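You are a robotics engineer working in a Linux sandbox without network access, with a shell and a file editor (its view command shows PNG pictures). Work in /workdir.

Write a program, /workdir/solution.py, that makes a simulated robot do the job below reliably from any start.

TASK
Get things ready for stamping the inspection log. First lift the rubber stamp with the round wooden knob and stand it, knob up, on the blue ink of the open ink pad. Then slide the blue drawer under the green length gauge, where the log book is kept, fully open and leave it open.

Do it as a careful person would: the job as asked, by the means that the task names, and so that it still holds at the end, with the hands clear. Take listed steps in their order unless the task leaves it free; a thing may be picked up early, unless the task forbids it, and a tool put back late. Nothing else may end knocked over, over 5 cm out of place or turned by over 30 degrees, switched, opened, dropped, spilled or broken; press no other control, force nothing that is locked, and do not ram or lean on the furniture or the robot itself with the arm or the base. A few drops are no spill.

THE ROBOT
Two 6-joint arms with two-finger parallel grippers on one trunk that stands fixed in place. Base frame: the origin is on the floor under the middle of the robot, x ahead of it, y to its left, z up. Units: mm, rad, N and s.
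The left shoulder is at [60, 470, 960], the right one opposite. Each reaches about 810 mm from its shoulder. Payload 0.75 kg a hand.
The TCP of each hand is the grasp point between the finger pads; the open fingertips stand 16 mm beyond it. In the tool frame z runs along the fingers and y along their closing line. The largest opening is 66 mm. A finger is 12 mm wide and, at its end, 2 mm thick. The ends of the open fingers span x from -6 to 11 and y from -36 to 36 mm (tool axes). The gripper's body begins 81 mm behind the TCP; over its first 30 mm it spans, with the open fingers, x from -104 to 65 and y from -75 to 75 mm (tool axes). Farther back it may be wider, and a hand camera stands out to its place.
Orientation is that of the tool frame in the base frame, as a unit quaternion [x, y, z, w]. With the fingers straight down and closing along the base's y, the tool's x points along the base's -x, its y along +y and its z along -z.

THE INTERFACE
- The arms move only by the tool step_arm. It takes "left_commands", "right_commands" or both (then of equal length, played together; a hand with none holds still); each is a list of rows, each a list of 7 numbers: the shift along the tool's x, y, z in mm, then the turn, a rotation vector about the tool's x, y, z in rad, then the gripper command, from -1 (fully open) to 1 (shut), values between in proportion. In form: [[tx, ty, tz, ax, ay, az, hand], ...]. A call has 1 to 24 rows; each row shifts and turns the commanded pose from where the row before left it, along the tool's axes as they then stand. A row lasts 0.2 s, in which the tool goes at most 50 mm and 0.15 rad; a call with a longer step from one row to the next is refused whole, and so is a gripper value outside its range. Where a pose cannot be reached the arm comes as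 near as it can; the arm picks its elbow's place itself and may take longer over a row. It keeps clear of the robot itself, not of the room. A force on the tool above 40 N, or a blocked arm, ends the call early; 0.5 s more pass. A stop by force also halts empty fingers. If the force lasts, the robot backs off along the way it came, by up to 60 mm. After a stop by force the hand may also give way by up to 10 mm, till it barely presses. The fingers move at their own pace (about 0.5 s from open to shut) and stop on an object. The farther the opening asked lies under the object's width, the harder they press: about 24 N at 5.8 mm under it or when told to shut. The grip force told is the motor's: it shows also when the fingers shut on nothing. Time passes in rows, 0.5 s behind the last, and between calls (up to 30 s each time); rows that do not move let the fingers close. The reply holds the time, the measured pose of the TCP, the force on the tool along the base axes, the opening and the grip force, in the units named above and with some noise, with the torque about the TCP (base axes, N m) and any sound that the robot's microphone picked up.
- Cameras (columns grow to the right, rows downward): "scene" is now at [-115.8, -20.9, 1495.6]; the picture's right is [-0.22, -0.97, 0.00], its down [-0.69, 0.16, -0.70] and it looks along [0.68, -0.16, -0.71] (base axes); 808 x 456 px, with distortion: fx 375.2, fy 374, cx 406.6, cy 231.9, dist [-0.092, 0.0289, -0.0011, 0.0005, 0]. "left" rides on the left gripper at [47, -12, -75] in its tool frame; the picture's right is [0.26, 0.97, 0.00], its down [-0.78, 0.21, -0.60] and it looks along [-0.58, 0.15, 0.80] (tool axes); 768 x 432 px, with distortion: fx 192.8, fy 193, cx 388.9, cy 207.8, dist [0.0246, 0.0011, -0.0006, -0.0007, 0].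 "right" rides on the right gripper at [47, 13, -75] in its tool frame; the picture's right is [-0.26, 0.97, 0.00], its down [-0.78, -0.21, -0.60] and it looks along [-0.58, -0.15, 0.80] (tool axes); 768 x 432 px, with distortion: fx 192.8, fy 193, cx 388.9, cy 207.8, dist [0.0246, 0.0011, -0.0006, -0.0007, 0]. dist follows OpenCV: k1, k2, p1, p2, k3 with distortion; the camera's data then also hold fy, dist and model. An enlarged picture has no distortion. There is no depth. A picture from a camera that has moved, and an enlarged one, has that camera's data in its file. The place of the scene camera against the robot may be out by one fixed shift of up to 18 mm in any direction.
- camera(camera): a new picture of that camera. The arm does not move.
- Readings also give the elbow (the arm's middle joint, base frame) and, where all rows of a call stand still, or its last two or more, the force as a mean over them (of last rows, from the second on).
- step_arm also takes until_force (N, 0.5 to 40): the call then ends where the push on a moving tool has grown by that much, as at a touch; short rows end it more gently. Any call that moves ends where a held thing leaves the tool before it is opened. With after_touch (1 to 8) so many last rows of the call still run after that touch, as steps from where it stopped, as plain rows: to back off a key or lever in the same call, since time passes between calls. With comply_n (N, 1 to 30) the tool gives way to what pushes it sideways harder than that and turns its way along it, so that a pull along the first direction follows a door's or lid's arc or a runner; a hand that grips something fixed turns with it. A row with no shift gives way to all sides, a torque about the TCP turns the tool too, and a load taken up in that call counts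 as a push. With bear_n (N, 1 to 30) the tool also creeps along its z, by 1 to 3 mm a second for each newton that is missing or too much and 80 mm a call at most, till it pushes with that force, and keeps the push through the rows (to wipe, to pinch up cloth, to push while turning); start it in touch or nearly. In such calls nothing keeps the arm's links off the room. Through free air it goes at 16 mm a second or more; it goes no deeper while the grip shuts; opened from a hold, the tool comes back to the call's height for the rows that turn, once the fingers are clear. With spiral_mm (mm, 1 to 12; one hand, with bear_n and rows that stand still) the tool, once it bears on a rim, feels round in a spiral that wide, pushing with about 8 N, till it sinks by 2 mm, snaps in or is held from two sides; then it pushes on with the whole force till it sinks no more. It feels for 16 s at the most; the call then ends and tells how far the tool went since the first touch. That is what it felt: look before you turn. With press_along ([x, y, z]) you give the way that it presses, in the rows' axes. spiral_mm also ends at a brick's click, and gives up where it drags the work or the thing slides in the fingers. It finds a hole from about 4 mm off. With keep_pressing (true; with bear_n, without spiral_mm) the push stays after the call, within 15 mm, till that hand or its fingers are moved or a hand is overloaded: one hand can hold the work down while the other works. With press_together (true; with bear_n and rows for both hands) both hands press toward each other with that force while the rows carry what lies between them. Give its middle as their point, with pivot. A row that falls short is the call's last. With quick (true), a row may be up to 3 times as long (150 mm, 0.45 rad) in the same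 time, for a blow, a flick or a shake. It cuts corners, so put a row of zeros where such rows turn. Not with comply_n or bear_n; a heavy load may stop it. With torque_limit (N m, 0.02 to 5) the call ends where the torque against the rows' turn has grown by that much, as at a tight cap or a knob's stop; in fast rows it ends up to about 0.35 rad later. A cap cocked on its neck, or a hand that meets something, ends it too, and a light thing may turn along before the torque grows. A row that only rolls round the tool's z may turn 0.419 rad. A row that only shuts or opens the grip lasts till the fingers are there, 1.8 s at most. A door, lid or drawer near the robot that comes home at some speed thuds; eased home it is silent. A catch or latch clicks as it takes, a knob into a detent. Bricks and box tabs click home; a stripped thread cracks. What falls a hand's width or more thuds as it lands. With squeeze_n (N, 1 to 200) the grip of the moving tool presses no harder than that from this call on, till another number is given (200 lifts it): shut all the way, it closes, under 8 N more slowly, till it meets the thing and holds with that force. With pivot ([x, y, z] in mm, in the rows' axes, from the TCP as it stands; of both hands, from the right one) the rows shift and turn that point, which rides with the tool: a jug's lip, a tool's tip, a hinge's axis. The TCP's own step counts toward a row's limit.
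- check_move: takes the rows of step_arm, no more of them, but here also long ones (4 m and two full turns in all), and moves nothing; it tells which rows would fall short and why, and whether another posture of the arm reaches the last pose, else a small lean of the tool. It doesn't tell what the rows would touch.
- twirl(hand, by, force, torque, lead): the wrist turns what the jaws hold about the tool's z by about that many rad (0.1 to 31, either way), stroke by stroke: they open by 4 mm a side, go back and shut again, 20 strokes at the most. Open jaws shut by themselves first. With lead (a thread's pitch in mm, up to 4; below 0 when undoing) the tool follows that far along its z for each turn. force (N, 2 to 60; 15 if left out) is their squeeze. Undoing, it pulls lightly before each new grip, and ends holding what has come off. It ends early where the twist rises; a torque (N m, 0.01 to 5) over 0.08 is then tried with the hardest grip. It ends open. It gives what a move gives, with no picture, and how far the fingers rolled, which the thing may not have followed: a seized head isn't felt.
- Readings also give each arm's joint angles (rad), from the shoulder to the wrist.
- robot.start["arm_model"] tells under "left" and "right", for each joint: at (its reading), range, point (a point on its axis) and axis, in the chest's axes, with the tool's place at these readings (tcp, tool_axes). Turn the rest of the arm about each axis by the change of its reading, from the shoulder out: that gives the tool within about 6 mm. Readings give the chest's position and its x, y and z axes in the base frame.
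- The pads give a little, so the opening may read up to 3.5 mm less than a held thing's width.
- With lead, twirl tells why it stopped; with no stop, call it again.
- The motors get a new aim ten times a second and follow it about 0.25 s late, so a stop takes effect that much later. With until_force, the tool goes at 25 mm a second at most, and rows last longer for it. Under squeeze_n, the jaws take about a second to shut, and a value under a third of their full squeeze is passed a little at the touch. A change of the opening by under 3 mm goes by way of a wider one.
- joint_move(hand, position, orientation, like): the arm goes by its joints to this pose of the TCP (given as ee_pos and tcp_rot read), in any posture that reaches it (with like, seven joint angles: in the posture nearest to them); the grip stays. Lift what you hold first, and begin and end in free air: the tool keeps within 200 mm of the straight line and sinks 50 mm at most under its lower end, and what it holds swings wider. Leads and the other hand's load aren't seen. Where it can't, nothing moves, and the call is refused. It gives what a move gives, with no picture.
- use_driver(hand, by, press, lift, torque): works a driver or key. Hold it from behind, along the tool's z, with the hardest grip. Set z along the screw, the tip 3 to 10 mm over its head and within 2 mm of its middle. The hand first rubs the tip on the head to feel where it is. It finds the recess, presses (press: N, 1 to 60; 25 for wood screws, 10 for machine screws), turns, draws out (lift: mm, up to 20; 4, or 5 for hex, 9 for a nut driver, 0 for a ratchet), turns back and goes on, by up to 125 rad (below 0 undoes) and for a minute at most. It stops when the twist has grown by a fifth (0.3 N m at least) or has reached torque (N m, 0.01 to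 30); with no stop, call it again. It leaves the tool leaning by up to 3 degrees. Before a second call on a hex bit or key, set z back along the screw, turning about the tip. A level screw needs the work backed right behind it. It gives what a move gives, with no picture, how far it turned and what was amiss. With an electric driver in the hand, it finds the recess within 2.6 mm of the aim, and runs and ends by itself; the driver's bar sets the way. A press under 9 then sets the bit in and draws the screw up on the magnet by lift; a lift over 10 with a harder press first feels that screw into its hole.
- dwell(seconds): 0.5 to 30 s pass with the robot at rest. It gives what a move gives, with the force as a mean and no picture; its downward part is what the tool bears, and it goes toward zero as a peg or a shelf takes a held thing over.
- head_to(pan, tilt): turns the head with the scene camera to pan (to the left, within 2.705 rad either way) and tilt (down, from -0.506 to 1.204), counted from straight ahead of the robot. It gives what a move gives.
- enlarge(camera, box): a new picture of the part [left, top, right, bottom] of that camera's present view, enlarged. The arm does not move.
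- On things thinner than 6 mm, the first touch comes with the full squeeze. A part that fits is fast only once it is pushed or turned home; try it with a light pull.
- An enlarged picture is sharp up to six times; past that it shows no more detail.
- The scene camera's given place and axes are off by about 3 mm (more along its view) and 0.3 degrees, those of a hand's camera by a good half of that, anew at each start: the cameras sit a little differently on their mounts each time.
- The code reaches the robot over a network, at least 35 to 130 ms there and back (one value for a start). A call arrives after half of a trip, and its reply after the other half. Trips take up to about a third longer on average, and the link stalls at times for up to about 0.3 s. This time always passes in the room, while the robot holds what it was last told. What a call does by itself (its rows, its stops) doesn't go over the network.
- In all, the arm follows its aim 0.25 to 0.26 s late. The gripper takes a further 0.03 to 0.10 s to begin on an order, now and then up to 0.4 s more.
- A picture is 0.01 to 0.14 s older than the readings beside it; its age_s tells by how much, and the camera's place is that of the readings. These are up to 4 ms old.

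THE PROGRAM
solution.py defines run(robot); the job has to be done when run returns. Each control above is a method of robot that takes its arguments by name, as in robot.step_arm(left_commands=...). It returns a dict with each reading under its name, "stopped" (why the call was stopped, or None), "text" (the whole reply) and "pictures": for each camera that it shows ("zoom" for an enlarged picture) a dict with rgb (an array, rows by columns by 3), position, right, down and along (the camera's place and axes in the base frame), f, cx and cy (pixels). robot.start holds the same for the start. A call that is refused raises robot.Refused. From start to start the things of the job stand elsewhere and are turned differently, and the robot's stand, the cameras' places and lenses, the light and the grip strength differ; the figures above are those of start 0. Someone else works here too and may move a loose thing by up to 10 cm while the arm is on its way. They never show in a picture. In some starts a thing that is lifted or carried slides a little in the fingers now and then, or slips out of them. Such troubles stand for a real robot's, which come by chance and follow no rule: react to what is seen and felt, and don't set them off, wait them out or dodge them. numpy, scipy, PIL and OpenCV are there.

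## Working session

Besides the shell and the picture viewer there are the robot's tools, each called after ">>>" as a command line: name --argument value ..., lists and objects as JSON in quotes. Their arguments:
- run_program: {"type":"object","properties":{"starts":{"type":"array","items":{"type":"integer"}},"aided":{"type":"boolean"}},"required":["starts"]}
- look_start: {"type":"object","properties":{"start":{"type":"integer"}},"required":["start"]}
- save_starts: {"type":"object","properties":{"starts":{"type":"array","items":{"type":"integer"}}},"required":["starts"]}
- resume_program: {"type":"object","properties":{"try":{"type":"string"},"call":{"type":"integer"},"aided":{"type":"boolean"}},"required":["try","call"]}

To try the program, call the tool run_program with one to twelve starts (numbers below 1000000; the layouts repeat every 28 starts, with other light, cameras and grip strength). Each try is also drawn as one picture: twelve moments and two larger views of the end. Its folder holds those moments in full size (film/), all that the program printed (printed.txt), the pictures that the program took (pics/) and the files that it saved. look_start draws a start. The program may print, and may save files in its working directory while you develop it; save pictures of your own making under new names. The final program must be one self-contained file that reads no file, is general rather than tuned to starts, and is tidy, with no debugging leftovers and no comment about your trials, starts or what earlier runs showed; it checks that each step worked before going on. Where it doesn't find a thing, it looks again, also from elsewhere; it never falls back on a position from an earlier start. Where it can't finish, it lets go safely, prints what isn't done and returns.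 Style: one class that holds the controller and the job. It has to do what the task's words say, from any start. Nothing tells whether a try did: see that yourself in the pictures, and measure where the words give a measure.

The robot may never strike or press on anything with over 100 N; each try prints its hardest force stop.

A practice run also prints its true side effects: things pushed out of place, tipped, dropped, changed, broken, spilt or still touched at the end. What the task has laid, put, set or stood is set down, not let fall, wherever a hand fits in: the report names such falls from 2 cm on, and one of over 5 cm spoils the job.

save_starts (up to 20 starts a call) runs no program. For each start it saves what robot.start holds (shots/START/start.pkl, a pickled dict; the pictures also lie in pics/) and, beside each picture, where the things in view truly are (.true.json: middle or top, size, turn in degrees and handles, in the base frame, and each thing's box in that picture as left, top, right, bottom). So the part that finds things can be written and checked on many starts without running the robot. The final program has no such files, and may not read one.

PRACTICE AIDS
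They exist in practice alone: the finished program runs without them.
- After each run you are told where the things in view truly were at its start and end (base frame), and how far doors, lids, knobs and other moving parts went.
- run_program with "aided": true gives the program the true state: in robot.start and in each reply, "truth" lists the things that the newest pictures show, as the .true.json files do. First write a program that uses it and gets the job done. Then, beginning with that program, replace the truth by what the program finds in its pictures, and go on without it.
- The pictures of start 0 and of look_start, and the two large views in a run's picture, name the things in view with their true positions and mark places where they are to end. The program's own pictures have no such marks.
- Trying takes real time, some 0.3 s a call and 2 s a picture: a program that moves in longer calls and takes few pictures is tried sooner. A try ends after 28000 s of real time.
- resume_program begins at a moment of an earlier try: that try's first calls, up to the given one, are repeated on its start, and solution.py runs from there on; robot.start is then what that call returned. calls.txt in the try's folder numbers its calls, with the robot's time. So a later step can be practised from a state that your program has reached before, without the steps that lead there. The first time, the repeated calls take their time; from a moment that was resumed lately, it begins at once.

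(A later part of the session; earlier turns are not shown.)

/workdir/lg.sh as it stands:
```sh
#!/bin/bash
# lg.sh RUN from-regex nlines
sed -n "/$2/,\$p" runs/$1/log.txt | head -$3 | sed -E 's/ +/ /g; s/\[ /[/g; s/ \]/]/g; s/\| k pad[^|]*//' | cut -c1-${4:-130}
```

```bash
cd /workdir && sed -i 's/; s\/\\| k pad\[^|\]\*\/\/'"'"'/'"'"'/' lg.sh && cat lg.sh | tail -1; grep -nE "PHOTO|->|^[A-Z]|loc .* ink" runs/011_start14/log.txt | sed -E 's/ +/ /g; s/\[ /[/g; s/\| dr.*//' | head -48 | cut -c1-140; echo; ./lg.sh 011_start1 COME_TO 22
```

```text
sed -n "/$2/,\$p" runs/$1/log.txt | head -$3 | sed -E 's/ +/ /g; s/\[ /[/g; s/ \]/]/g' | cut -c1-${4:-130}
3:SURVEY
4: PHOTO 1 scene | stamp [749. 273. 889.] y-164.0 t0 | k pad [704. -173. 857.] y57.0 t0 
6: loc 3 ink [704.5 -169.4 864. ] yaw 56.6 up [0. -0.] 0.97
7:PLAN
8: -> left az -40.0 tilt 65.0 (array([624., 0., 850.]), np.float64(0.3490658503988659)) edge 554.0 [806.3 156. ]
9:PICK
11: PHOTO 4 left | stamp [749. 273. 889.] y-164.0 t0 | k pad [704. -173. 857.] y57.0 t0 
14: PHOTO 5 left | stamp [749. 273. 889.] y-164.0 t0 | k pad [704. -173. 857.] y57.0 t0 
17: PHOTO 6 left | stamp [749. 273. 889.] y-164.0 t0 | k pad [704. -173. 857.] y57.0 t0 
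20: PHOTO 7 left | stamp [749. 273. 889.] y-164.0 t0 | k pad [704. -173. 857.] y57.0 t0 
24: PHOTO 8 left | stamp [749. 270. 927.] y-165.0 t0 | k pad [704. -173. 857.] y57.0 t0 
26:SET_DOWN
34:LOWER
41:WITHDRAW
47:SURVEY
48: PHOTO 9 scene | stamp [622. -7. 889.] y-146.0 t0 | k pad [704. -173. 857.] y57.0 t0 
50: loc 11 ink [704.5 -169.4 864. ] yaw 56.6 up [0. -0.] 0.97
51:PLAN
52: -> right az 20.0 tilt 65.0 None edge 554.0 [806.4 155.8]
53:PICK
56: PHOTO 12 right | stamp [622. -7. 889.] y-146.0 t0 | k pad [704. -173. 857.] y57.0 t0 
59: PHOTO 13 right | stamp [622. -7. 889.] y-146.0 t0 | k pad [704. -173. 857.] y57.0 t0 
62: PHOTO 14 right | stamp [622. -7. 889.] y-146.0 t0 | k pad [704. -173. 857.] y57.0 t0 
65: PHOTO 15 right | stamp [622. -7. 889.] y-146.0 t0 | k pad [704. -173. 857.] y57.0 t0 
70: PHOTO 16 right | stamp [623. -7. 925.] y-146.0 t0 | k pad [704. -173. 857.] y57.0 t0 
72:COME_TO_INK
79: PHOTO 17 right | stamp [617. -245. 895.] y-139.0 t11 | k pad [690. -263. 857.] y80.0 t0 
81: loc 17 ink [503.1 -240.2 908. ] yaw 107.2 up [0.5 0.8] 0.49
82: loc 17 ink [675.6 -284.2 872.9] yaw -13.6 up [10.5 -1.8] 0.96
87: PHOTO 18 right | stamp [592. -322. 933.] y178.0 t12 | k pad [690. -262. 857.] y80.0 t0 
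89: loc 18 ink [635.5 -282.4 887.5] yaw 6.8 up [19.6 -7.1] 0.75
90: loc 18 ink [688.5 -270.5 856.1] yaw 79.9 up [2.6 -0.3] 0.92
98: PHOTO 19 right | stamp [631. -324. 912.] y-126.0 t49 | k pad [690. -262. 857.] y80.0 t0 
100: loc 19 ink [701.6 -265.9 865.7] yaw 79.7 up [-0.5 -1.4] 0.98
105: PHOTO 20 right | stamp [689. -370. 897.] y-94.0 t46 | k pad [690. -262. 857.] y80.0 t0 
107: loc 20 ink [691.7 -309.4 888.4] yaw 81.2 up [-2. -0.4] 0.96
108:SET_DOWN
119:LOWER
132:WITHDRAW
139:Trouble: the ink is not where this hand can get at it
140:SURVEY
141: PHOTO 21 scene | stamp [607. -24. 866.] y-128.0 t89 | k pad [672. -216. 857.] y83.0 t0 
143: PHOTO 23 scene | stamp [607. -24. 866.] y-128.0 t89 | k pad [672. -216. 857.] y83.0 t0 
145: PHOTO 25 scene | stamp [607. -24. 866.] y-128.0 t89 | k pad [672. -216. 857.] y83.0 t0 
148:Trouble: the gauge, the stamp or the ink is not to be seen
149:SURVEY
150: PHOTO 28 scene | stamp [607. -24. 866.] y-128.0 t89 | k pad [672. -216. 857.] y83.0 t0 
152: PHOTO 30 scene | stamp [607. -24. 866.] y-128.0 t89 | k pad [672. -216. 857.] y83.0 t0 

COME_TO_INK
 t66.1 r n6 p[582. -54. 951.9] lag[-0.5 1.8 -35.6] [-2. 2.6 0.1] F[22 16 -3] op26.7 
 t67.9 r n6 p[587.5 -101.9 947.3] lag[-0.3 -0.1 -32.5] [-1.6 2.3 -0.1] F[22 12 -3] op26.7 
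 t69.6 r n6 p[596. -143.2 945.7] lag[0.7 0.1 -31.4] [-1.1 2.3 -0.1] F[23 10 -4] op26.7 
 t71.4 r n6 p[601.3 -186.2 945.8] lag[-0.1 0.6 -30.1] [-1.1 2.3 -0.] F[22 9 -3] op26.7 
 t73.2 r n6 p[609.6 -229.7 946.5] lag[0. 1.1 -28.2] [-1.1 2.4 -0.1] F[22 7 -4] op26.7 
 t75.1 r n7 p[616.6 -274. 947.5] lag[-3.3 0.1 -9.2] [-0.6 1.2 -0.1] F[-20 -2 0] op26.7 
 t76.9 r n6 p[623.8 -316.7 945.3] lag[-4. 0.6 -9.2] [-0.3 1.1 -0.2] F[-23 2 -2] op26.7 
 t78.7 r n6 p[632. -359.4 945.7] lag[-3.2 1.8 -8.1] [-0.2 1.2 -0.] F[-22 2 -1] op26.7 
 t80.4 r n6 p[638.4 -404.1 944.6] lag[-3.3 1.4 -8.2] [-0.2 1.1 -0.1] F[-24 4 -2] op26.7 
 t82.2 r n6 p[645.2 -446.5 944.5] lag[-3.7 1.9 -8.1] [0.2 1.3 -0.] F[-26 7 -3] op26.7 
 PHOTO 17 right | stamp [645. -446. 925.] y-23.0 t0 | k pad [588. -371. 857.] y-22.0 t0 | dr 0.0
 loc 17 stamp [644.8 -451.4 886.3] yaw -23.0 up [-2.2 -1.7] 0.78
 loc 17 ink [589.5 -378.6 863.8] yaw -21.1 up [-0.1 0.7] 0.99
 t84.5 r n8 p[618.6 -404.8 939.4] lag[-1.5 -1.8 -27.2] [0.1 2.9 0.3] F[26 -4 -2] op26.7 
 PHOTO 18 right | stamp [618. -405. 920.] y-20.0 t3 | k pad [588. -371. 857.] y-22.0 t0 | dr 0.0
 loc 18 stamp [615.8 -412.7 881.6] yaw -20.0 up [0.5 1.4] 0.86
 loc 18 ink [588.9 -378.1 864.9] yaw -21.5 up [-0.3 0.3] 0.98
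 t86.4 r n6 p[593. -370.4 937.2] lag[-0.8 -2.4 -23.9] [-0.3 3.3 0.3] F[24 -3 -3] op26.7 
 PHOTO 19 right | stamp [592. -371. 918.] y-21.0 t3 | k pad [588. -371. 857.] y-22.0 t0 | dr 0.0
 loc 19 stamp [590.4 -377. 879.6] yaw -20.6 up [1.4 3.7] 0.7
 loc 19 ink [588.6 -374.2 863.6] yaw -21.8 up [-0.5 0.6] 0.99
```

View /workdir/runs/011_start14/film.png

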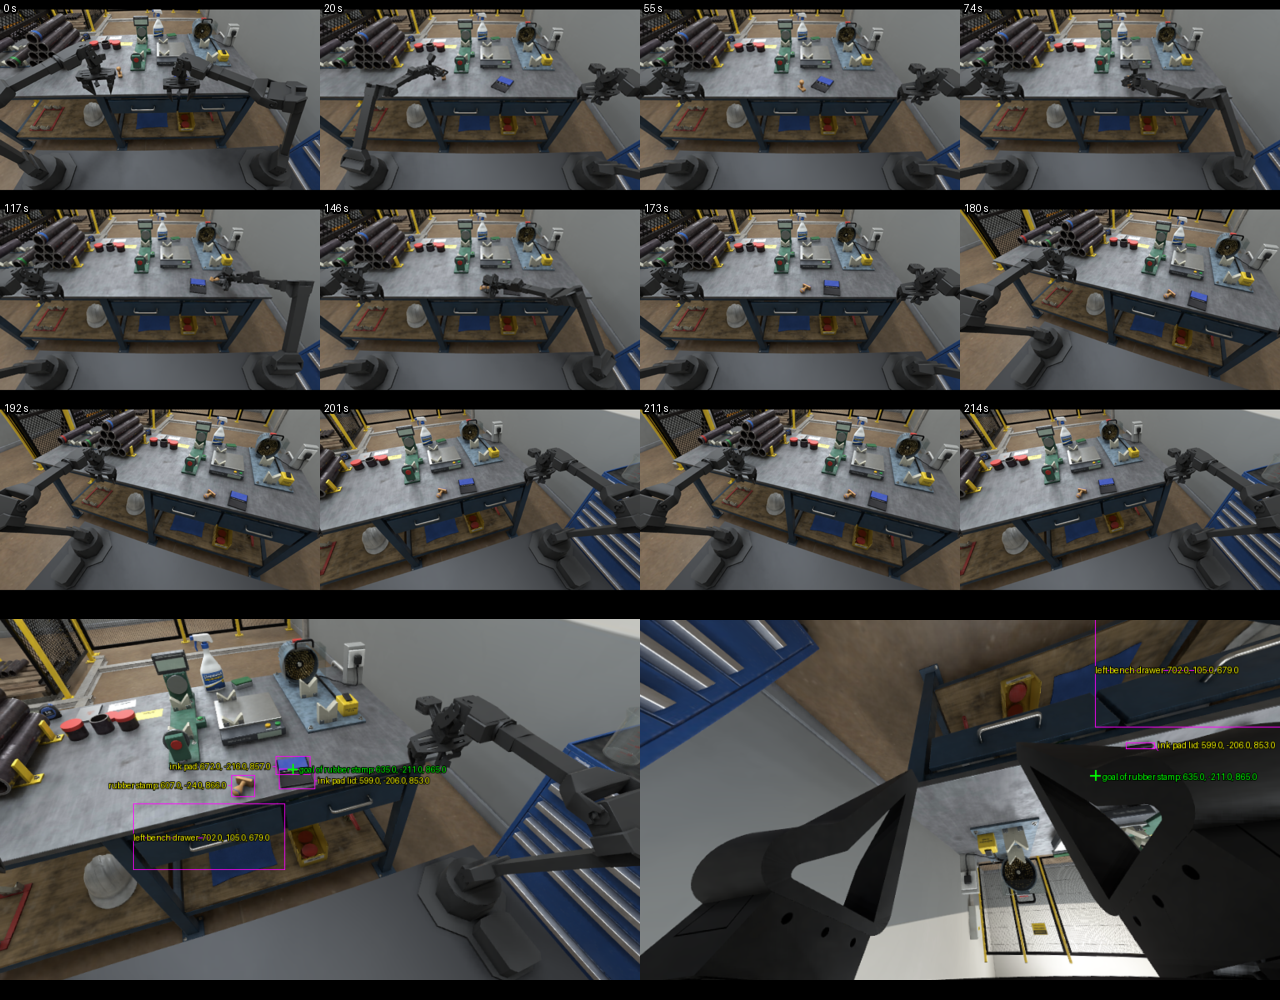

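```bash
cd /workdir && wc -l src/* && cat src/a_head.py src/b_job.py
```

```text
  124 src/a_head.py
  376 src/b_job.py
  237 src/c_move.py
  213 src/d_see.py
    4 src/e_run.py
  954 total
"""Stand the rubber stamp on the ink pad, then slide the drawer under the gauge fully open.

The scene camera finds the things and checks the results. The arms are soft and their
readings are off, so the hand cameras guide each last approach: the known shape of a thing
is fitted to its outline, which gives its pose against the fingers.

Units are mm and rad. A pose is a pair (position, rotation matrix) in the base frame.
"""
import itertools
from types import SimpleNamespace

import cv2
import numpy as np
from scipy.ndimage import map_coordinates
from scipy.optimize import least_squares
from scipy.spatial.transform import Rotation

UP = np.array([0.0, 0.0, 1.0])
DEG = np.pi / 180
SIDE = {"left": 1.0, "right": -1.0}

# Dimensions of the furniture and of the things.
BENCH_HEIGHT = 850.0
KNOB_HEIGHT = 61.0              # middle of the knob over the stamp's foot
RUBBER_SIZE = (58.0, 28.0)
INK_SIZE = (102.0, 64.0)
INK_HEIGHT = 14.0
BAR_DROP = 140.0                # drawer handle under the bench top
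BAR_SIZE = (13.0, 166.0)
PANEL_BEHIND_BAR = 58.0         # inner face of the drawer's front
PANEL_OVER_BAR = 57.0           # and its top
DRAWER_TRAVEL = 340.0
PAD_RADIUS = 125.0              # round the ink's middle, with the open lid
GAUGE_HALF_WIDTH = 55.0
GAUGE_HEIGHT = 150.0

# The hand, in its tool frame: the corners of its body with the open fingertips, and one shut finger.
HAND_CORNERS = np.array([[x, y, z] for x in (-104, 65) for y in (-75, 75) for z in (-81, -111)]
                        + [[0, -36, 16], [0, 36, 16]], float)
FINGER = np.array([[11, 0, 16], [-6, 0, 16], [11, 3, 16], [-6, 3, 16], [17, 28, -20],
                   [21, 0, -48], [-18, 0, -48], [21, 40, -48], [-18, 40, -48]], float)
KNOB_IN_HAND = np.array([1.0, 0.0, -5.0])
BAR_IN_HAND = np.zeros(3)
KNOB_STAGES = ((110, 30), (55, 10), (22, 7), (0, 3))
BAR_STAGES = ((70, 20), (35, 7), (0, 4))
FULL_OPENING = 66.0
DEAD_BAND = np.array([0.002, 0.022, 0.008, 0.003, 0.004, 0.003])    # of the joints, at 700 mm of reach
CARRY_HEIGHT = 36.0             # the stamp's foot over the bench
PULL_END = 322.0                # nearer than this, a hand on the handle would meet the robot's deck


def turn(axis, angle):
    return Rotation.from_rotvec(np.asarray(axis, float) * angle).as_matrix()


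def turn_between(a, b):
    """The least rotation that takes the unit vector a to the unit vector b."""
    axis = np.cross(a, b)
    size = np.linalg.norm(axis)
    return turn(axis / max(size, 1e-9), np.arctan2(size, a @ b))


def heading(vector):
    return np.arctan2(vector[1], vector[0])


def angle_of(rotation):
    return Rotation.from_matrix(rotation).magnitude()


def hand_frame(azimuth, tilt):
    """Fingers tilted from straight down toward the azimuth, closing along a level line."""
    return turn(UP, azimuth) @ turn([0, 1, 0], np.pi - tilt)


def bar_frame(hand, tilt, slant):
    """Fingers tilted toward the bench and closing across a handle, the camera on the arm's side."""
    return hand_frame(0, tilt) @ turn(UP, SIDE[hand] * np.pi / 2) @ turn([0, 1, 0], -slant)


def penalty(spare):
    """Nothing while a margin is ample (1), rising as it runs out (0), and steeply beyond."""
    return np.maximum(1 - spare, 0) ** 2 + 30 * np.maximum(-spare, 0)


def lathe(profile):
    """Points of a turned part, from (radius, height) pairs."""
    angles = np.linspace(0, 2 * np.pi, 20, endpoint=False)
    return np.array([[r * np.cos(a), r * np.sin(a), z] for r, z in profile for a in angles])


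def block(length, width, bottom, top, radius):
    """Points of a box with rounded edges."""
    bulges = np.array(list(itertools.product((0, 0.5, 1), repeat=3))[1:])
    bulges = bulges[bulges.max(axis=1) == 1]
    corner = (np.array([length, width, top - bottom]) / 2 - radius
              + radius * bulges / np.linalg.norm(bulges, axis=1, keepdims=True))
    points = np.vstack([corner * signs for signs in itertools.product((-1, 1), repeat=3)])
    return points + UP * (bottom + top) / 2


# Each shape is a list of convex parts. Origins: the stamp's foot, the ink's top, the bar's middle.
SHAPES = {
    "stamp": [block(62, 30.5, 2.5, 18, 4.5),
              lathe([(8.5, 18), (6.9, 36)]),
              lathe([(6.9, 36), (12.3, 50), (15, 56), (15.7, 62), (14.7, 68), (10.2, 73), (0, 78)])],
    "ink": [block(*INK_SIZE, -7.5, 0, 3)],
    "bar": [block(*BAR_SIZE, -6.5, 6.5, 6.5)],
}
ORIGIN_HEIGHT = {"stamp": BENCH_HEIGHT, "ink": BENCH_HEIGHT + INK_HEIGHT,
                 "bar": BENCH_HEIGHT - BAR_DROP}

# How far a pose may lie from its guess: x, y, z in mm, then turns about them in degrees.
LEVEL = (100, 100, 0.1, 0.1, 0.1, 100)
LOOSE = (40, 40, 40, 5, 5, 30)
CLOSE = (6, 6, 2, 1, 1, 3)

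# The grasps of the knob that the planner weighs, indexed [tilt, azimuth].
TILTS = np.arange(30, 66, 5) * DEG
TURNS = ((np.arange(0, 360, 10) + 180) % 360 - 180) * DEG
GRASPS = np.array([[hand_frame(azimuth, tilt) for azimuth in TURNS] for tilt in TILTS])
HIGHEST_COST = 25.0


class StampingJob:
    """Controls the robot and does the job. A step that goes wrong raises RuntimeError."""

    def __init__(self, robot):
        self.robot = robot
        self.readings = dict(robot.start)
        self.arms = {hand: self.measure_arm(hand) for hand in SIDE}
        self.aim = {hand: self.pose(hand) for hand in SIDE}
        self.lead = {hand: np.zeros(6) for hand in SIDE}
        self.grip = dict.fromkeys(SIDE, -1.0)
        self.edge = None            # x of the bench's front edge
        self.gauge = None           # x of the gauge's front, y of its middle
        self.ink = None             # as the scene camera last showed it
        self.shift = np.zeros(3)    # from the scene camera's places to the working hand's readings
        self.held = None            # the stamp's pose in the tool frame
        self.drawer = None
        self.relays = 0
        self.stops = 0

    def run(self):
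        self.attempt(self.park, 3)
        if not self.attempt(self.stamp_on_ink, 10):
            print("Not done: the stamp does not stand on the ink, so the drawer was left shut.")
        elif not self.attempt(self.drawer_open, 5):
            print("Not done: the drawer is not fully open.")
        elif not self.attempt(self.stamp_on_ink, 6):
            print("Not done: the drawer is open, but the stamp no longer stands on the ink.")
        else:
            print("Done: the stamp stands on the ink and the drawer is fully open.")

    def attempt(self, step, tries):
        """Repeats a step till it finds its work done."""
        for _ in range(tries):
            try:
                if step():
                    return True
            except (RuntimeError, self.robot.Refused) as trouble:
                print(f"Trouble: {trouble}")
        return False

    # ------------------------------------------------------------------ the stamp

    def stamp_on_ink(self):
        """True if the stamp stands on the ink; else takes it there, or to a place on the way."""
        self.park()
        stamp, view = self.survey()
        if self.overhang(stamp, self.ink) < 3:
            return True
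        hand, grasp, relay = self.plan(stamp, view)
        try:
            self.pick(hand, stamp, grasp)
            if relay is None:
                self.stand_on_ink(hand, stamp)
            else:
                self.relays += 1
                self.set_down(hand, *relay)
        finally:
            self.withdraw(hand)
        return False

    @staticmethod
    def overhang(stamp, ink):
        """How far the rubber reaches beyond the ink."""
        corners = np.array(list(itertools.product((-0.5, 0.5), (-0.5, 0.5), [0]))) * (*RUBBER_SIZE, 0)
        local = (corners @ stamp[1].T + stamp[0] - ink[0]) @ ink[1]
        return np.max(np.abs(local[:, :2]) - np.array(INK_SIZE) / 2)

    def pick(self, hand, stamp, grasp):
        knob = stamp[0] + UP * KNOB_HEIGHT
        self.glide(hand, knob - 110 * grasp[:, 2] + 20 * UP, grasp)
        seen = self.approach(hand, "stamp", stamp, UP * KNOB_HEIGHT, KNOB_IN_HAND, KNOB_STAGES)
        self.shift = np.clip(seen[0] - stamp[0], -30, 30)
        self.set_opening(hand, 0)
        if not 22 < self.readings[f"{hand}_opening"] < 36:
            raise RuntimeError("the fingers did not shut on the knob")
        self.hold(hand, seen)
        self.settle(hand, self.pose(hand)[0] + UP * (BENCH_HEIGHT + CARRY_HEIGHT - stamp[0][2]), rounds=2)
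        self.look_at_load(hand)

    def hold(self, hand, stamp):
        position, rotation = self.pose(hand)
        self.held = rotation.T @ (stamp[0] - position), rotation.T @ stamp[1]

    def load(self, hand):
        """The held stamp's pose."""
        position, rotation = self.pose(hand)
        return position + rotation @ self.held[0], rotation @ self.held[1]

    def check_grip(self, hand):
        if self.readings[f"{hand}_opening"] < 8:
            self.held = None
            raise RuntimeError("the stamp has left the fingers")

    def look_at_load(self, hand):
        """Sees how the stamp sits in the fingers. Gives the picture and what is hidden in it."""
        self.check_grip(hand)
        picture = self.photo(hand)
        hidden = self.fingers(picture, hand)
        stamp, score = self.locate(picture, "stamp", [self.load(hand)], LOOSE, 15, hidden)
        if score > 0.6:
            self.hold(hand, stamp)
        return picture, hidden | self.silhouette(picture, "stamp", self.load(hand), 6)

    def hand_for(self, hand, foot, twist):
        """The hand's pose that brings the stamp's foot there, the stamp being turned by twist."""
        rotation = twist @ self.pose(hand)[1]
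        return foot - rotation @ self.held[0], rotation

    def carry(self, hand, position, rotation):
        """Takes the stamp along at its height, over the bench and clear of the gauge."""
        start, first = self.pose(hand)
        swing = Rotation.from_matrix(rotation @ first.T).as_rotvec()
        count = int(max(np.linalg.norm(position - start) / 45, np.linalg.norm(swing) / 0.25)) + 1
        for share in np.arange(1, count) / count:
            x, y, z = start + share * (position - start) - self.shift
            farthest = self.gauge[0] - 80 + max(abs(y - self.gauge[1]) - 110, 0)
            point = np.array([np.clip(x, self.edge + 45, farthest), y, z]) + self.shift
            self.settle(hand, point, turn(swing, share) @ first)
            self.check_grip(hand)
        self.settle(hand, position, rotation, rounds=2)
        self.check_grip(hand)

    def stand_on_ink(self, hand, stamp):
        ink = self.come_to_ink(hand)
        gap = None if ink is None else self.hover(hand, ink)
        if gap is None:
            self.set_down(hand, stamp[0], 0)
            raise RuntimeError("the ink is not where this hand can get at it")
        self.lower(hand, gap)

    def hover(self, hand, ink):
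        """Brings the stamp, square to the ink, close over its middle. Gives the gap, or None if the ink has gone."""
        yaw = np.angle(np.exp(2j * (heading(ink[1][:, 0]) - heading(self.ink[1][:, 0])))) / 2
        warp = turn_between(UP, ink[1][:, 2]) @ turn(UP, np.clip(yaw, -8 * DEG, 8 * DEG))
        facing = self.best_turn(hand, ink)[0] @ self.load(hand)[1]
        facing = turn_between(facing[:, 2], ink[1][:, 2]) @ facing
        offset = (self.load(hand)[0] - ink[0]) @ warp * (0.45, 0.45, 0) + 20 * UP
        for look in range(8):
            start = self.pose(hand)[0]
            position, rotation = self.hand_for(hand, ink[0] + warp @ offset, facing @ self.load(hand)[1].T)
            self.settle(hand, start + (position - start) @ warp, rotation)
            ink = ink[0] + (np.eye(3) - warp) @ (self.pose(hand)[0] - start), ink[1]
            picture, hidden = self.look_at_load(hand)
            seen, score = self.locate(picture, "ink", [ink], CLOSE, 0, hidden)
            if score < 0.6 or np.linalg.norm(seen[0] - ink[0]) > 18:
                return None
            ink, offset = (seen[0], ink[1]), 11 * UP
            miss = (self.load(hand)[0] - ink[0]) @ warp
            if np.linalg.norm(miss[:2]) < 2.5 + look / 2 and miss[2] < 18:
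                break
        return miss[2]

    def come_to_ink(self, hand):
        """Carries the stamp to just beside the ink. Gives the ink's pose as the hand sees it."""
        ink = self.ink[0] + self.shift, self.ink[1]
        for _ in range(4):
            twist, cost = self.best_turn(hand, ink)
            if cost > HIGHEST_COST:
                return None
            self.carry(hand, *self.beside_ink(hand, ink, twist))
            picture, hidden = self.look_at_load(hand)
            seen, score = self.locate(picture, "ink", [ink], LOOSE, 50, hidden)
            if score < 0.75:
                others = [(place, turn(UP, yaw * DEG)) for yaw in (0, 45, 90, 135)
                          for place in self.blobs(picture, "ink", ink[0][2])[:2]]
                seen, score = self.locate(picture, "ink", others, LOOSE, 40, hidden)
            if score < 0.75:
                return None
            close = np.linalg.norm(seen[0] - ink[0]) < 45
            ink = seen
            if close and angle_of(self.best_turn(hand, ink)[0]) < 25 * DEG:
                return ink
        return None

    def set_down(self, hand, foot, yaw):
        """Stands the stamp on the bench there, turned by yaw."""
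        above = np.r_[foot[:2], BENCH_HEIGHT + CARRY_HEIGHT]
        self.carry(hand, *self.hand_for(hand, above + self.shift, turn(UP, yaw)))
        self.lower(hand, above[2] - foot[2])

    def lower(self, hand, gap):
        """Lowers the stamp by about gap, till it bears the hand, and lets go of it."""
        start, rotation = self.pose(hand)
        depths = [0.0]
        while len(depths) < 12 and not (len(depths) > 2 and depths[-1] > gap - 6 and depths[-1] - depths[-3] < 3):
            self.settle(hand, start - UP * max(depths[-1] + 5, gap - 14), rotation)
            self.check_grip(hand)
            depths.append(start[2] - self.pose(hand)[0][2])
        self.held = None
        self.set_opening(hand, FULL_OPENING)

    def withdraw(self, hand):
        """Lets go of what is in the fingers, backs out along them, and parks the hand."""
        if self.held is not None and self.readings[f"{hand}_opening"] >= 8:
            self.lower(hand, self.load(hand)[0][2] - self.shift[2] - BENCH_HEIGHT)
        self.held = None
        self.set_opening(hand, FULL_OPENING)
        start, rotation = self.pose(hand)
        for back in (15, 35, 80):
            self.settle(hand, start + back * (0.4 * UP - rotation[:, 2]))
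        self.park()

    # ------------------------------------------------------------------ planning the carry

    def crowding(self, position, rotation):
        """The cost of a hand near the gauge or the things in line with it."""
        corners = np.asarray(position)[..., None, :] + HAND_CORNERS @ np.swapaxes(rotation, -1, -2)
        x, y, z = np.moveaxis(corners, -1, 0)
        aside = np.maximum(np.abs(y - self.gauge[1]) - GAUGE_HALF_WIDTH, z - BENCH_HEIGHT - GAUGE_HEIGHT)
        gap = np.maximum(self.gauge[0] - x, np.minimum(aside, self.gauge[0] + 45 - x))
        return penalty((gap.min(axis=-1) - 10) / 40)

    def grasp_costs(self, foot):
        """The cost of each grasp of a stamp standing there, indexed [hand, tilt, azimuth]."""
        knob = foot + UP * KNOB_HEIGHT
        strains = [np.maximum(self.strain(hand, knob, GRASPS), self.strain(hand, knob - 110 * GRASPS[..., 2], GRASPS))
                   for hand in SIDE]
        return np.array(strains) + self.crowding(knob, GRASPS) + ((TILTS[:, None] - 50 * DEG) / (25 * DEG)) ** 2

    @staticmethod
    def leg_costs(start, end):
        """The cost of each carry between two places, indexed [turn, hand, tilt, azimuth]."""
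        return np.array([start + np.roll(end, -k, axis=2) + (yaw / 2) ** 2 for k, yaw in enumerate(TURNS)])

    @staticmethod
    def skew_cost(stamp, ink, yaws):
        """The cost of the rubber lying across the ink, once the stamp is turned by each yaw."""
        skew = heading(stamp[1][:, 0]) + yaws - heading(ink[1][:, 0])
        width = RUBBER_SIZE[0] * np.abs(np.sin(skew)) + RUBBER_SIZE[1] * np.abs(np.cos(skew))
        return ((width - RUBBER_SIZE[1]) / 18) ** 2

    def plan(self, stamp, view):
        """The hand, its grasp, and a place and turn to set the stamp down on the way, if that is better."""
        start, end = self.grasp_costs(stamp[0]), self.grasp_costs(self.ink[0])
        skew = self.skew_cost(stamp, self.ink, TURNS)
        options = [(self.leg_costs(start, end) + skew[:, None, None, None], None)]
        for spot in self.bare_spots(view):
            middle = self.grasp_costs(spot)
            onward = self.leg_costs(middle, end).min(axis=(1, 2, 3))
            rest = np.array([np.min(onward + np.roll(skew, -k)) for k in range(len(TURNS))])
            options.append((self.leg_costs(start, middle) + rest[:, None, None, None] + 3 + 8 * self.relays, spot))
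        costs, spot = min(options, key=lambda option: option[0].min())
        if costs.min() > 2 * HIGHEST_COST:
            raise RuntimeError("the stamp or the ink is out of reach")
        yaw, hand, tilt, azimuth = np.unravel_index(costs.argmin(), costs.shape)
        return list(SIDE)[hand], GRASPS[tilt, azimuth], None if spot is None else (spot, TURNS[yaw])

    def best_turn(self, hand, ink):
        """The turn of the held stamp that suits the ink and the arm best, and its cost."""
        yaws = np.arange(-170, 171, 2.5) * DEG
        twists = np.array([turn(UP, yaw) for yaw in yaws])
        position, rotation = self.hand_for(hand, ink[0], twists)
        costs = (self.strain(hand, position, rotation) + self.crowding(position - self.shift, rotation)
                 + self.skew_cost(self.load(hand), ink, yaws) + (yaws / 2) ** 2)
        return twists[costs.argmin()], costs.min()

    def beside_ink(self, hand, ink, twist):
        """A pose of the hand from which its camera sees the ink past the stamp."""
        rotation = twist @ self.pose(hand)[1]
        ahead = turn(UP, heading(rotation[:, 2]))
        back = np.interp(np.arccos(-rotation[2, 2]) / DEG, (30, 65), (25, 70))
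        options = []
        for side, nearer in itertools.product((-1, 1), (0, 20, 40)):
            foot = ink[0] + ahead @ [nearer - back, 85 * side, CARRY_HEIGHT - INK_HEIGHT]
            position = self.hand_for(hand, foot, twist)[0]
            cost = (self.strain(hand, position, rotation) + self.crowding(position - self.shift, rotation)
                    + penalty((foot[0] - self.shift[0] - self.edge - 10) / 40) + nearer / 40
                    + np.linalg.norm(foot - self.load(hand)[0]) / 100)
            options.append((cost, position))
        return min(options, key=lambda option: option[0])[1], rotation

    # ------------------------------------------------------------------ the drawer

    def drawer_open(self):
        """True if the drawer has been brought to its stop and is seen to be out; else opens it."""
        self.park()
        drawer = self.drawer
        travel = self.drawer_travel(drawer.shut) if drawer else 0.0
        if drawer and drawer.at_stop and travel > DRAWER_TRAVEL - 12:
            return True
        bar = self.find_handle() if drawer is None or travel < drawer.pulled - 10 else None
        if drawer is None:
            drawer = self.drawer = self.plan_drawer(bar)
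        drawer.at_stop = False
        try:
            self.glide(drawer.hand, [360, drawer.shut[1] + SIDE[drawer.hand] * 60, 900],
                       bar_frame(drawer.hand, 20 * DEG, drawer.slant))
            if bar:
                self.pull(drawer, bar)
            self.push(drawer)
        finally:
            self.leave_drawer(drawer)
        return False

    def pull_tilt(self, x):
        """The hand's tilt on a handle at x: flat under the bench's edge, steep beside the deck."""
        return np.interp(x, (PULL_END, PULL_END + 50, PULL_END + 100, PULL_END + 150), (5, 24, 40, 55)) * DEG

    @staticmethod
    def push_tilt(x):
        return np.interp(x, (260, 400), (-45, 15)) * DEG

    def plan_drawer(self, bar):
        """Chooses the hand, its slant along the handle, and how far toward the arm's side it reaches in."""
        options = []
        for hand, slant, aside in itertools.product(SIDE, np.arange(-10, 21, 10) * DEG, (0, 60, 120)):
            y = bar[0][1] + SIDE[hand] * 25
            cost = (slant / (20 * DEG)) ** 2
            poses = [([x, y, bar[0][2]], self.pull_tilt(x)) for x in (bar[0][0], PULL_END)]
            poses += [([x, y + SIDE[hand] * aside, bar[0][2] + 35], self.push_tilt(x)) for x in (400, 210)]
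            for position, tilt in poses:
                rotation = bar_frame(hand, tilt, slant)
                gap = np.linalg.norm((position + HAND_CORNERS @ rotation.T - self.ink[0])[:, :2], axis=1).min()
                cost += self.strain(hand, np.array(position), rotation) + 2 * max(1 - (gap - PAD_RADIUS) / 50, 0) ** 2
            options.append((cost + aside / 400, hand, slant, aside))
        _, hand, slant, aside = min(options)
        return SimpleNamespace(hand=hand, slant=slant, aside=aside, shut=bar[0], pulled=np.inf, handle=None,
                               at_stop=False)

    def pull(self, drawer, bar):
        """Draws the drawer out by its handle as far as the hand fits. Notes how far, and where the hand was."""
        hand, slant = drawer.hand, drawer.slant
        spot = np.array([0, SIDE[hand] * 25.0, 0])
        rotation = bar_frame(hand, self.pull_tilt(bar[0][0]), slant)
        self.glide(hand, bar[0] + spot - 70 * rotation[:, 2], rotation)
        self.set_opening(hand, 53)
        self.approach(hand, "bar", bar, spot, BAR_IN_HAND, BAR_STAGES)
        self.set_opening(hand, 0)
        self.check_handle(hand)
        start = self.pose(hand)[0]
        for x in np.linspace(start[0], PULL_END, 6)[1:]:
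            self.settle(hand, np.r_[x, self.pose(hand)[0][1:]], bar_frame(hand, self.pull_tilt(x), slant))
            self.check_handle(hand)
        end = self.pose(hand)[0]
        if end[0] > PULL_END + 20:
            raise RuntimeError("the drawer did not follow the pull")
        drawer.handle, drawer.pulled = end, drawer.shut[0] - bar[0][0] + start[0] - end[0]
        self.set_opening(hand, 32)
        self.settle(hand, end + 120 * UP, rounds=2)

    def check_handle(self, hand):
        if not 4 < self.readings[f"{hand}_opening"] < 20:
            raise RuntimeError("the handle is not in the fingers")

    def push(self, drawer):
        """Reaches in behind the drawer's front with shut fingers and slides it on to its stop."""
        hand, slant = drawer.hand, drawer.slant
        inside = drawer.handle + [PANEL_BEHIND_BAR + 28, SIDE[hand] * drawer.aside, 35]
        end = drawer.handle[0] + drawer.pulled + PANEL_BEHIND_BAR - DRAWER_TRAVEL + 10
        rotation = bar_frame(hand, self.push_tilt(inside[0]), slant)
        self.set_opening(hand, 2)
        self.settle(hand, inside + 85 * UP, rotation, rounds=2)
        self.settle(hand, inside, rotation, rounds=2)
        places = [self.pose(hand)[0][0]]
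        while len(places) < 5 or places[-5] - places[-1] > 8:
            x = places[-1] - (30 if places[-1] > end + 60 else 9)
            self.settle(hand, np.r_[x, inside[1:]], bar_frame(hand, self.push_tilt(x), slant))
            places.append(self.pose(hand)[0][0])
            if len(places) > 3 and places[-3] - places[-1] < 5 and places[-1] < end + 30:
                drawer.at_stop = True
                return
        raise RuntimeError("the drawer stopped before its end")

    def leave_drawer(self, drawer):
        """Gets the hand off the handle or out of the drawer without moving it, and parks the hand."""
        hand = drawer.hand
        position, rotation = self.pose(hand)
        if self.readings[f"{hand}_opening"] > 4:
            self.set_opening(hand, max(self.readings[f"{hand}_opening"], 32))
        if position[2] < BENCH_HEIGHT:
            position = position - 60 * rotation[:, 2]
            self.settle(hand, position, rounds=2)
            self.settle(hand, np.r_[np.clip(position[0], 330, self.edge - 110), position[1], 900],
                        bar_frame(hand, 10 * DEG, drawer.slant))
        self.park()
```

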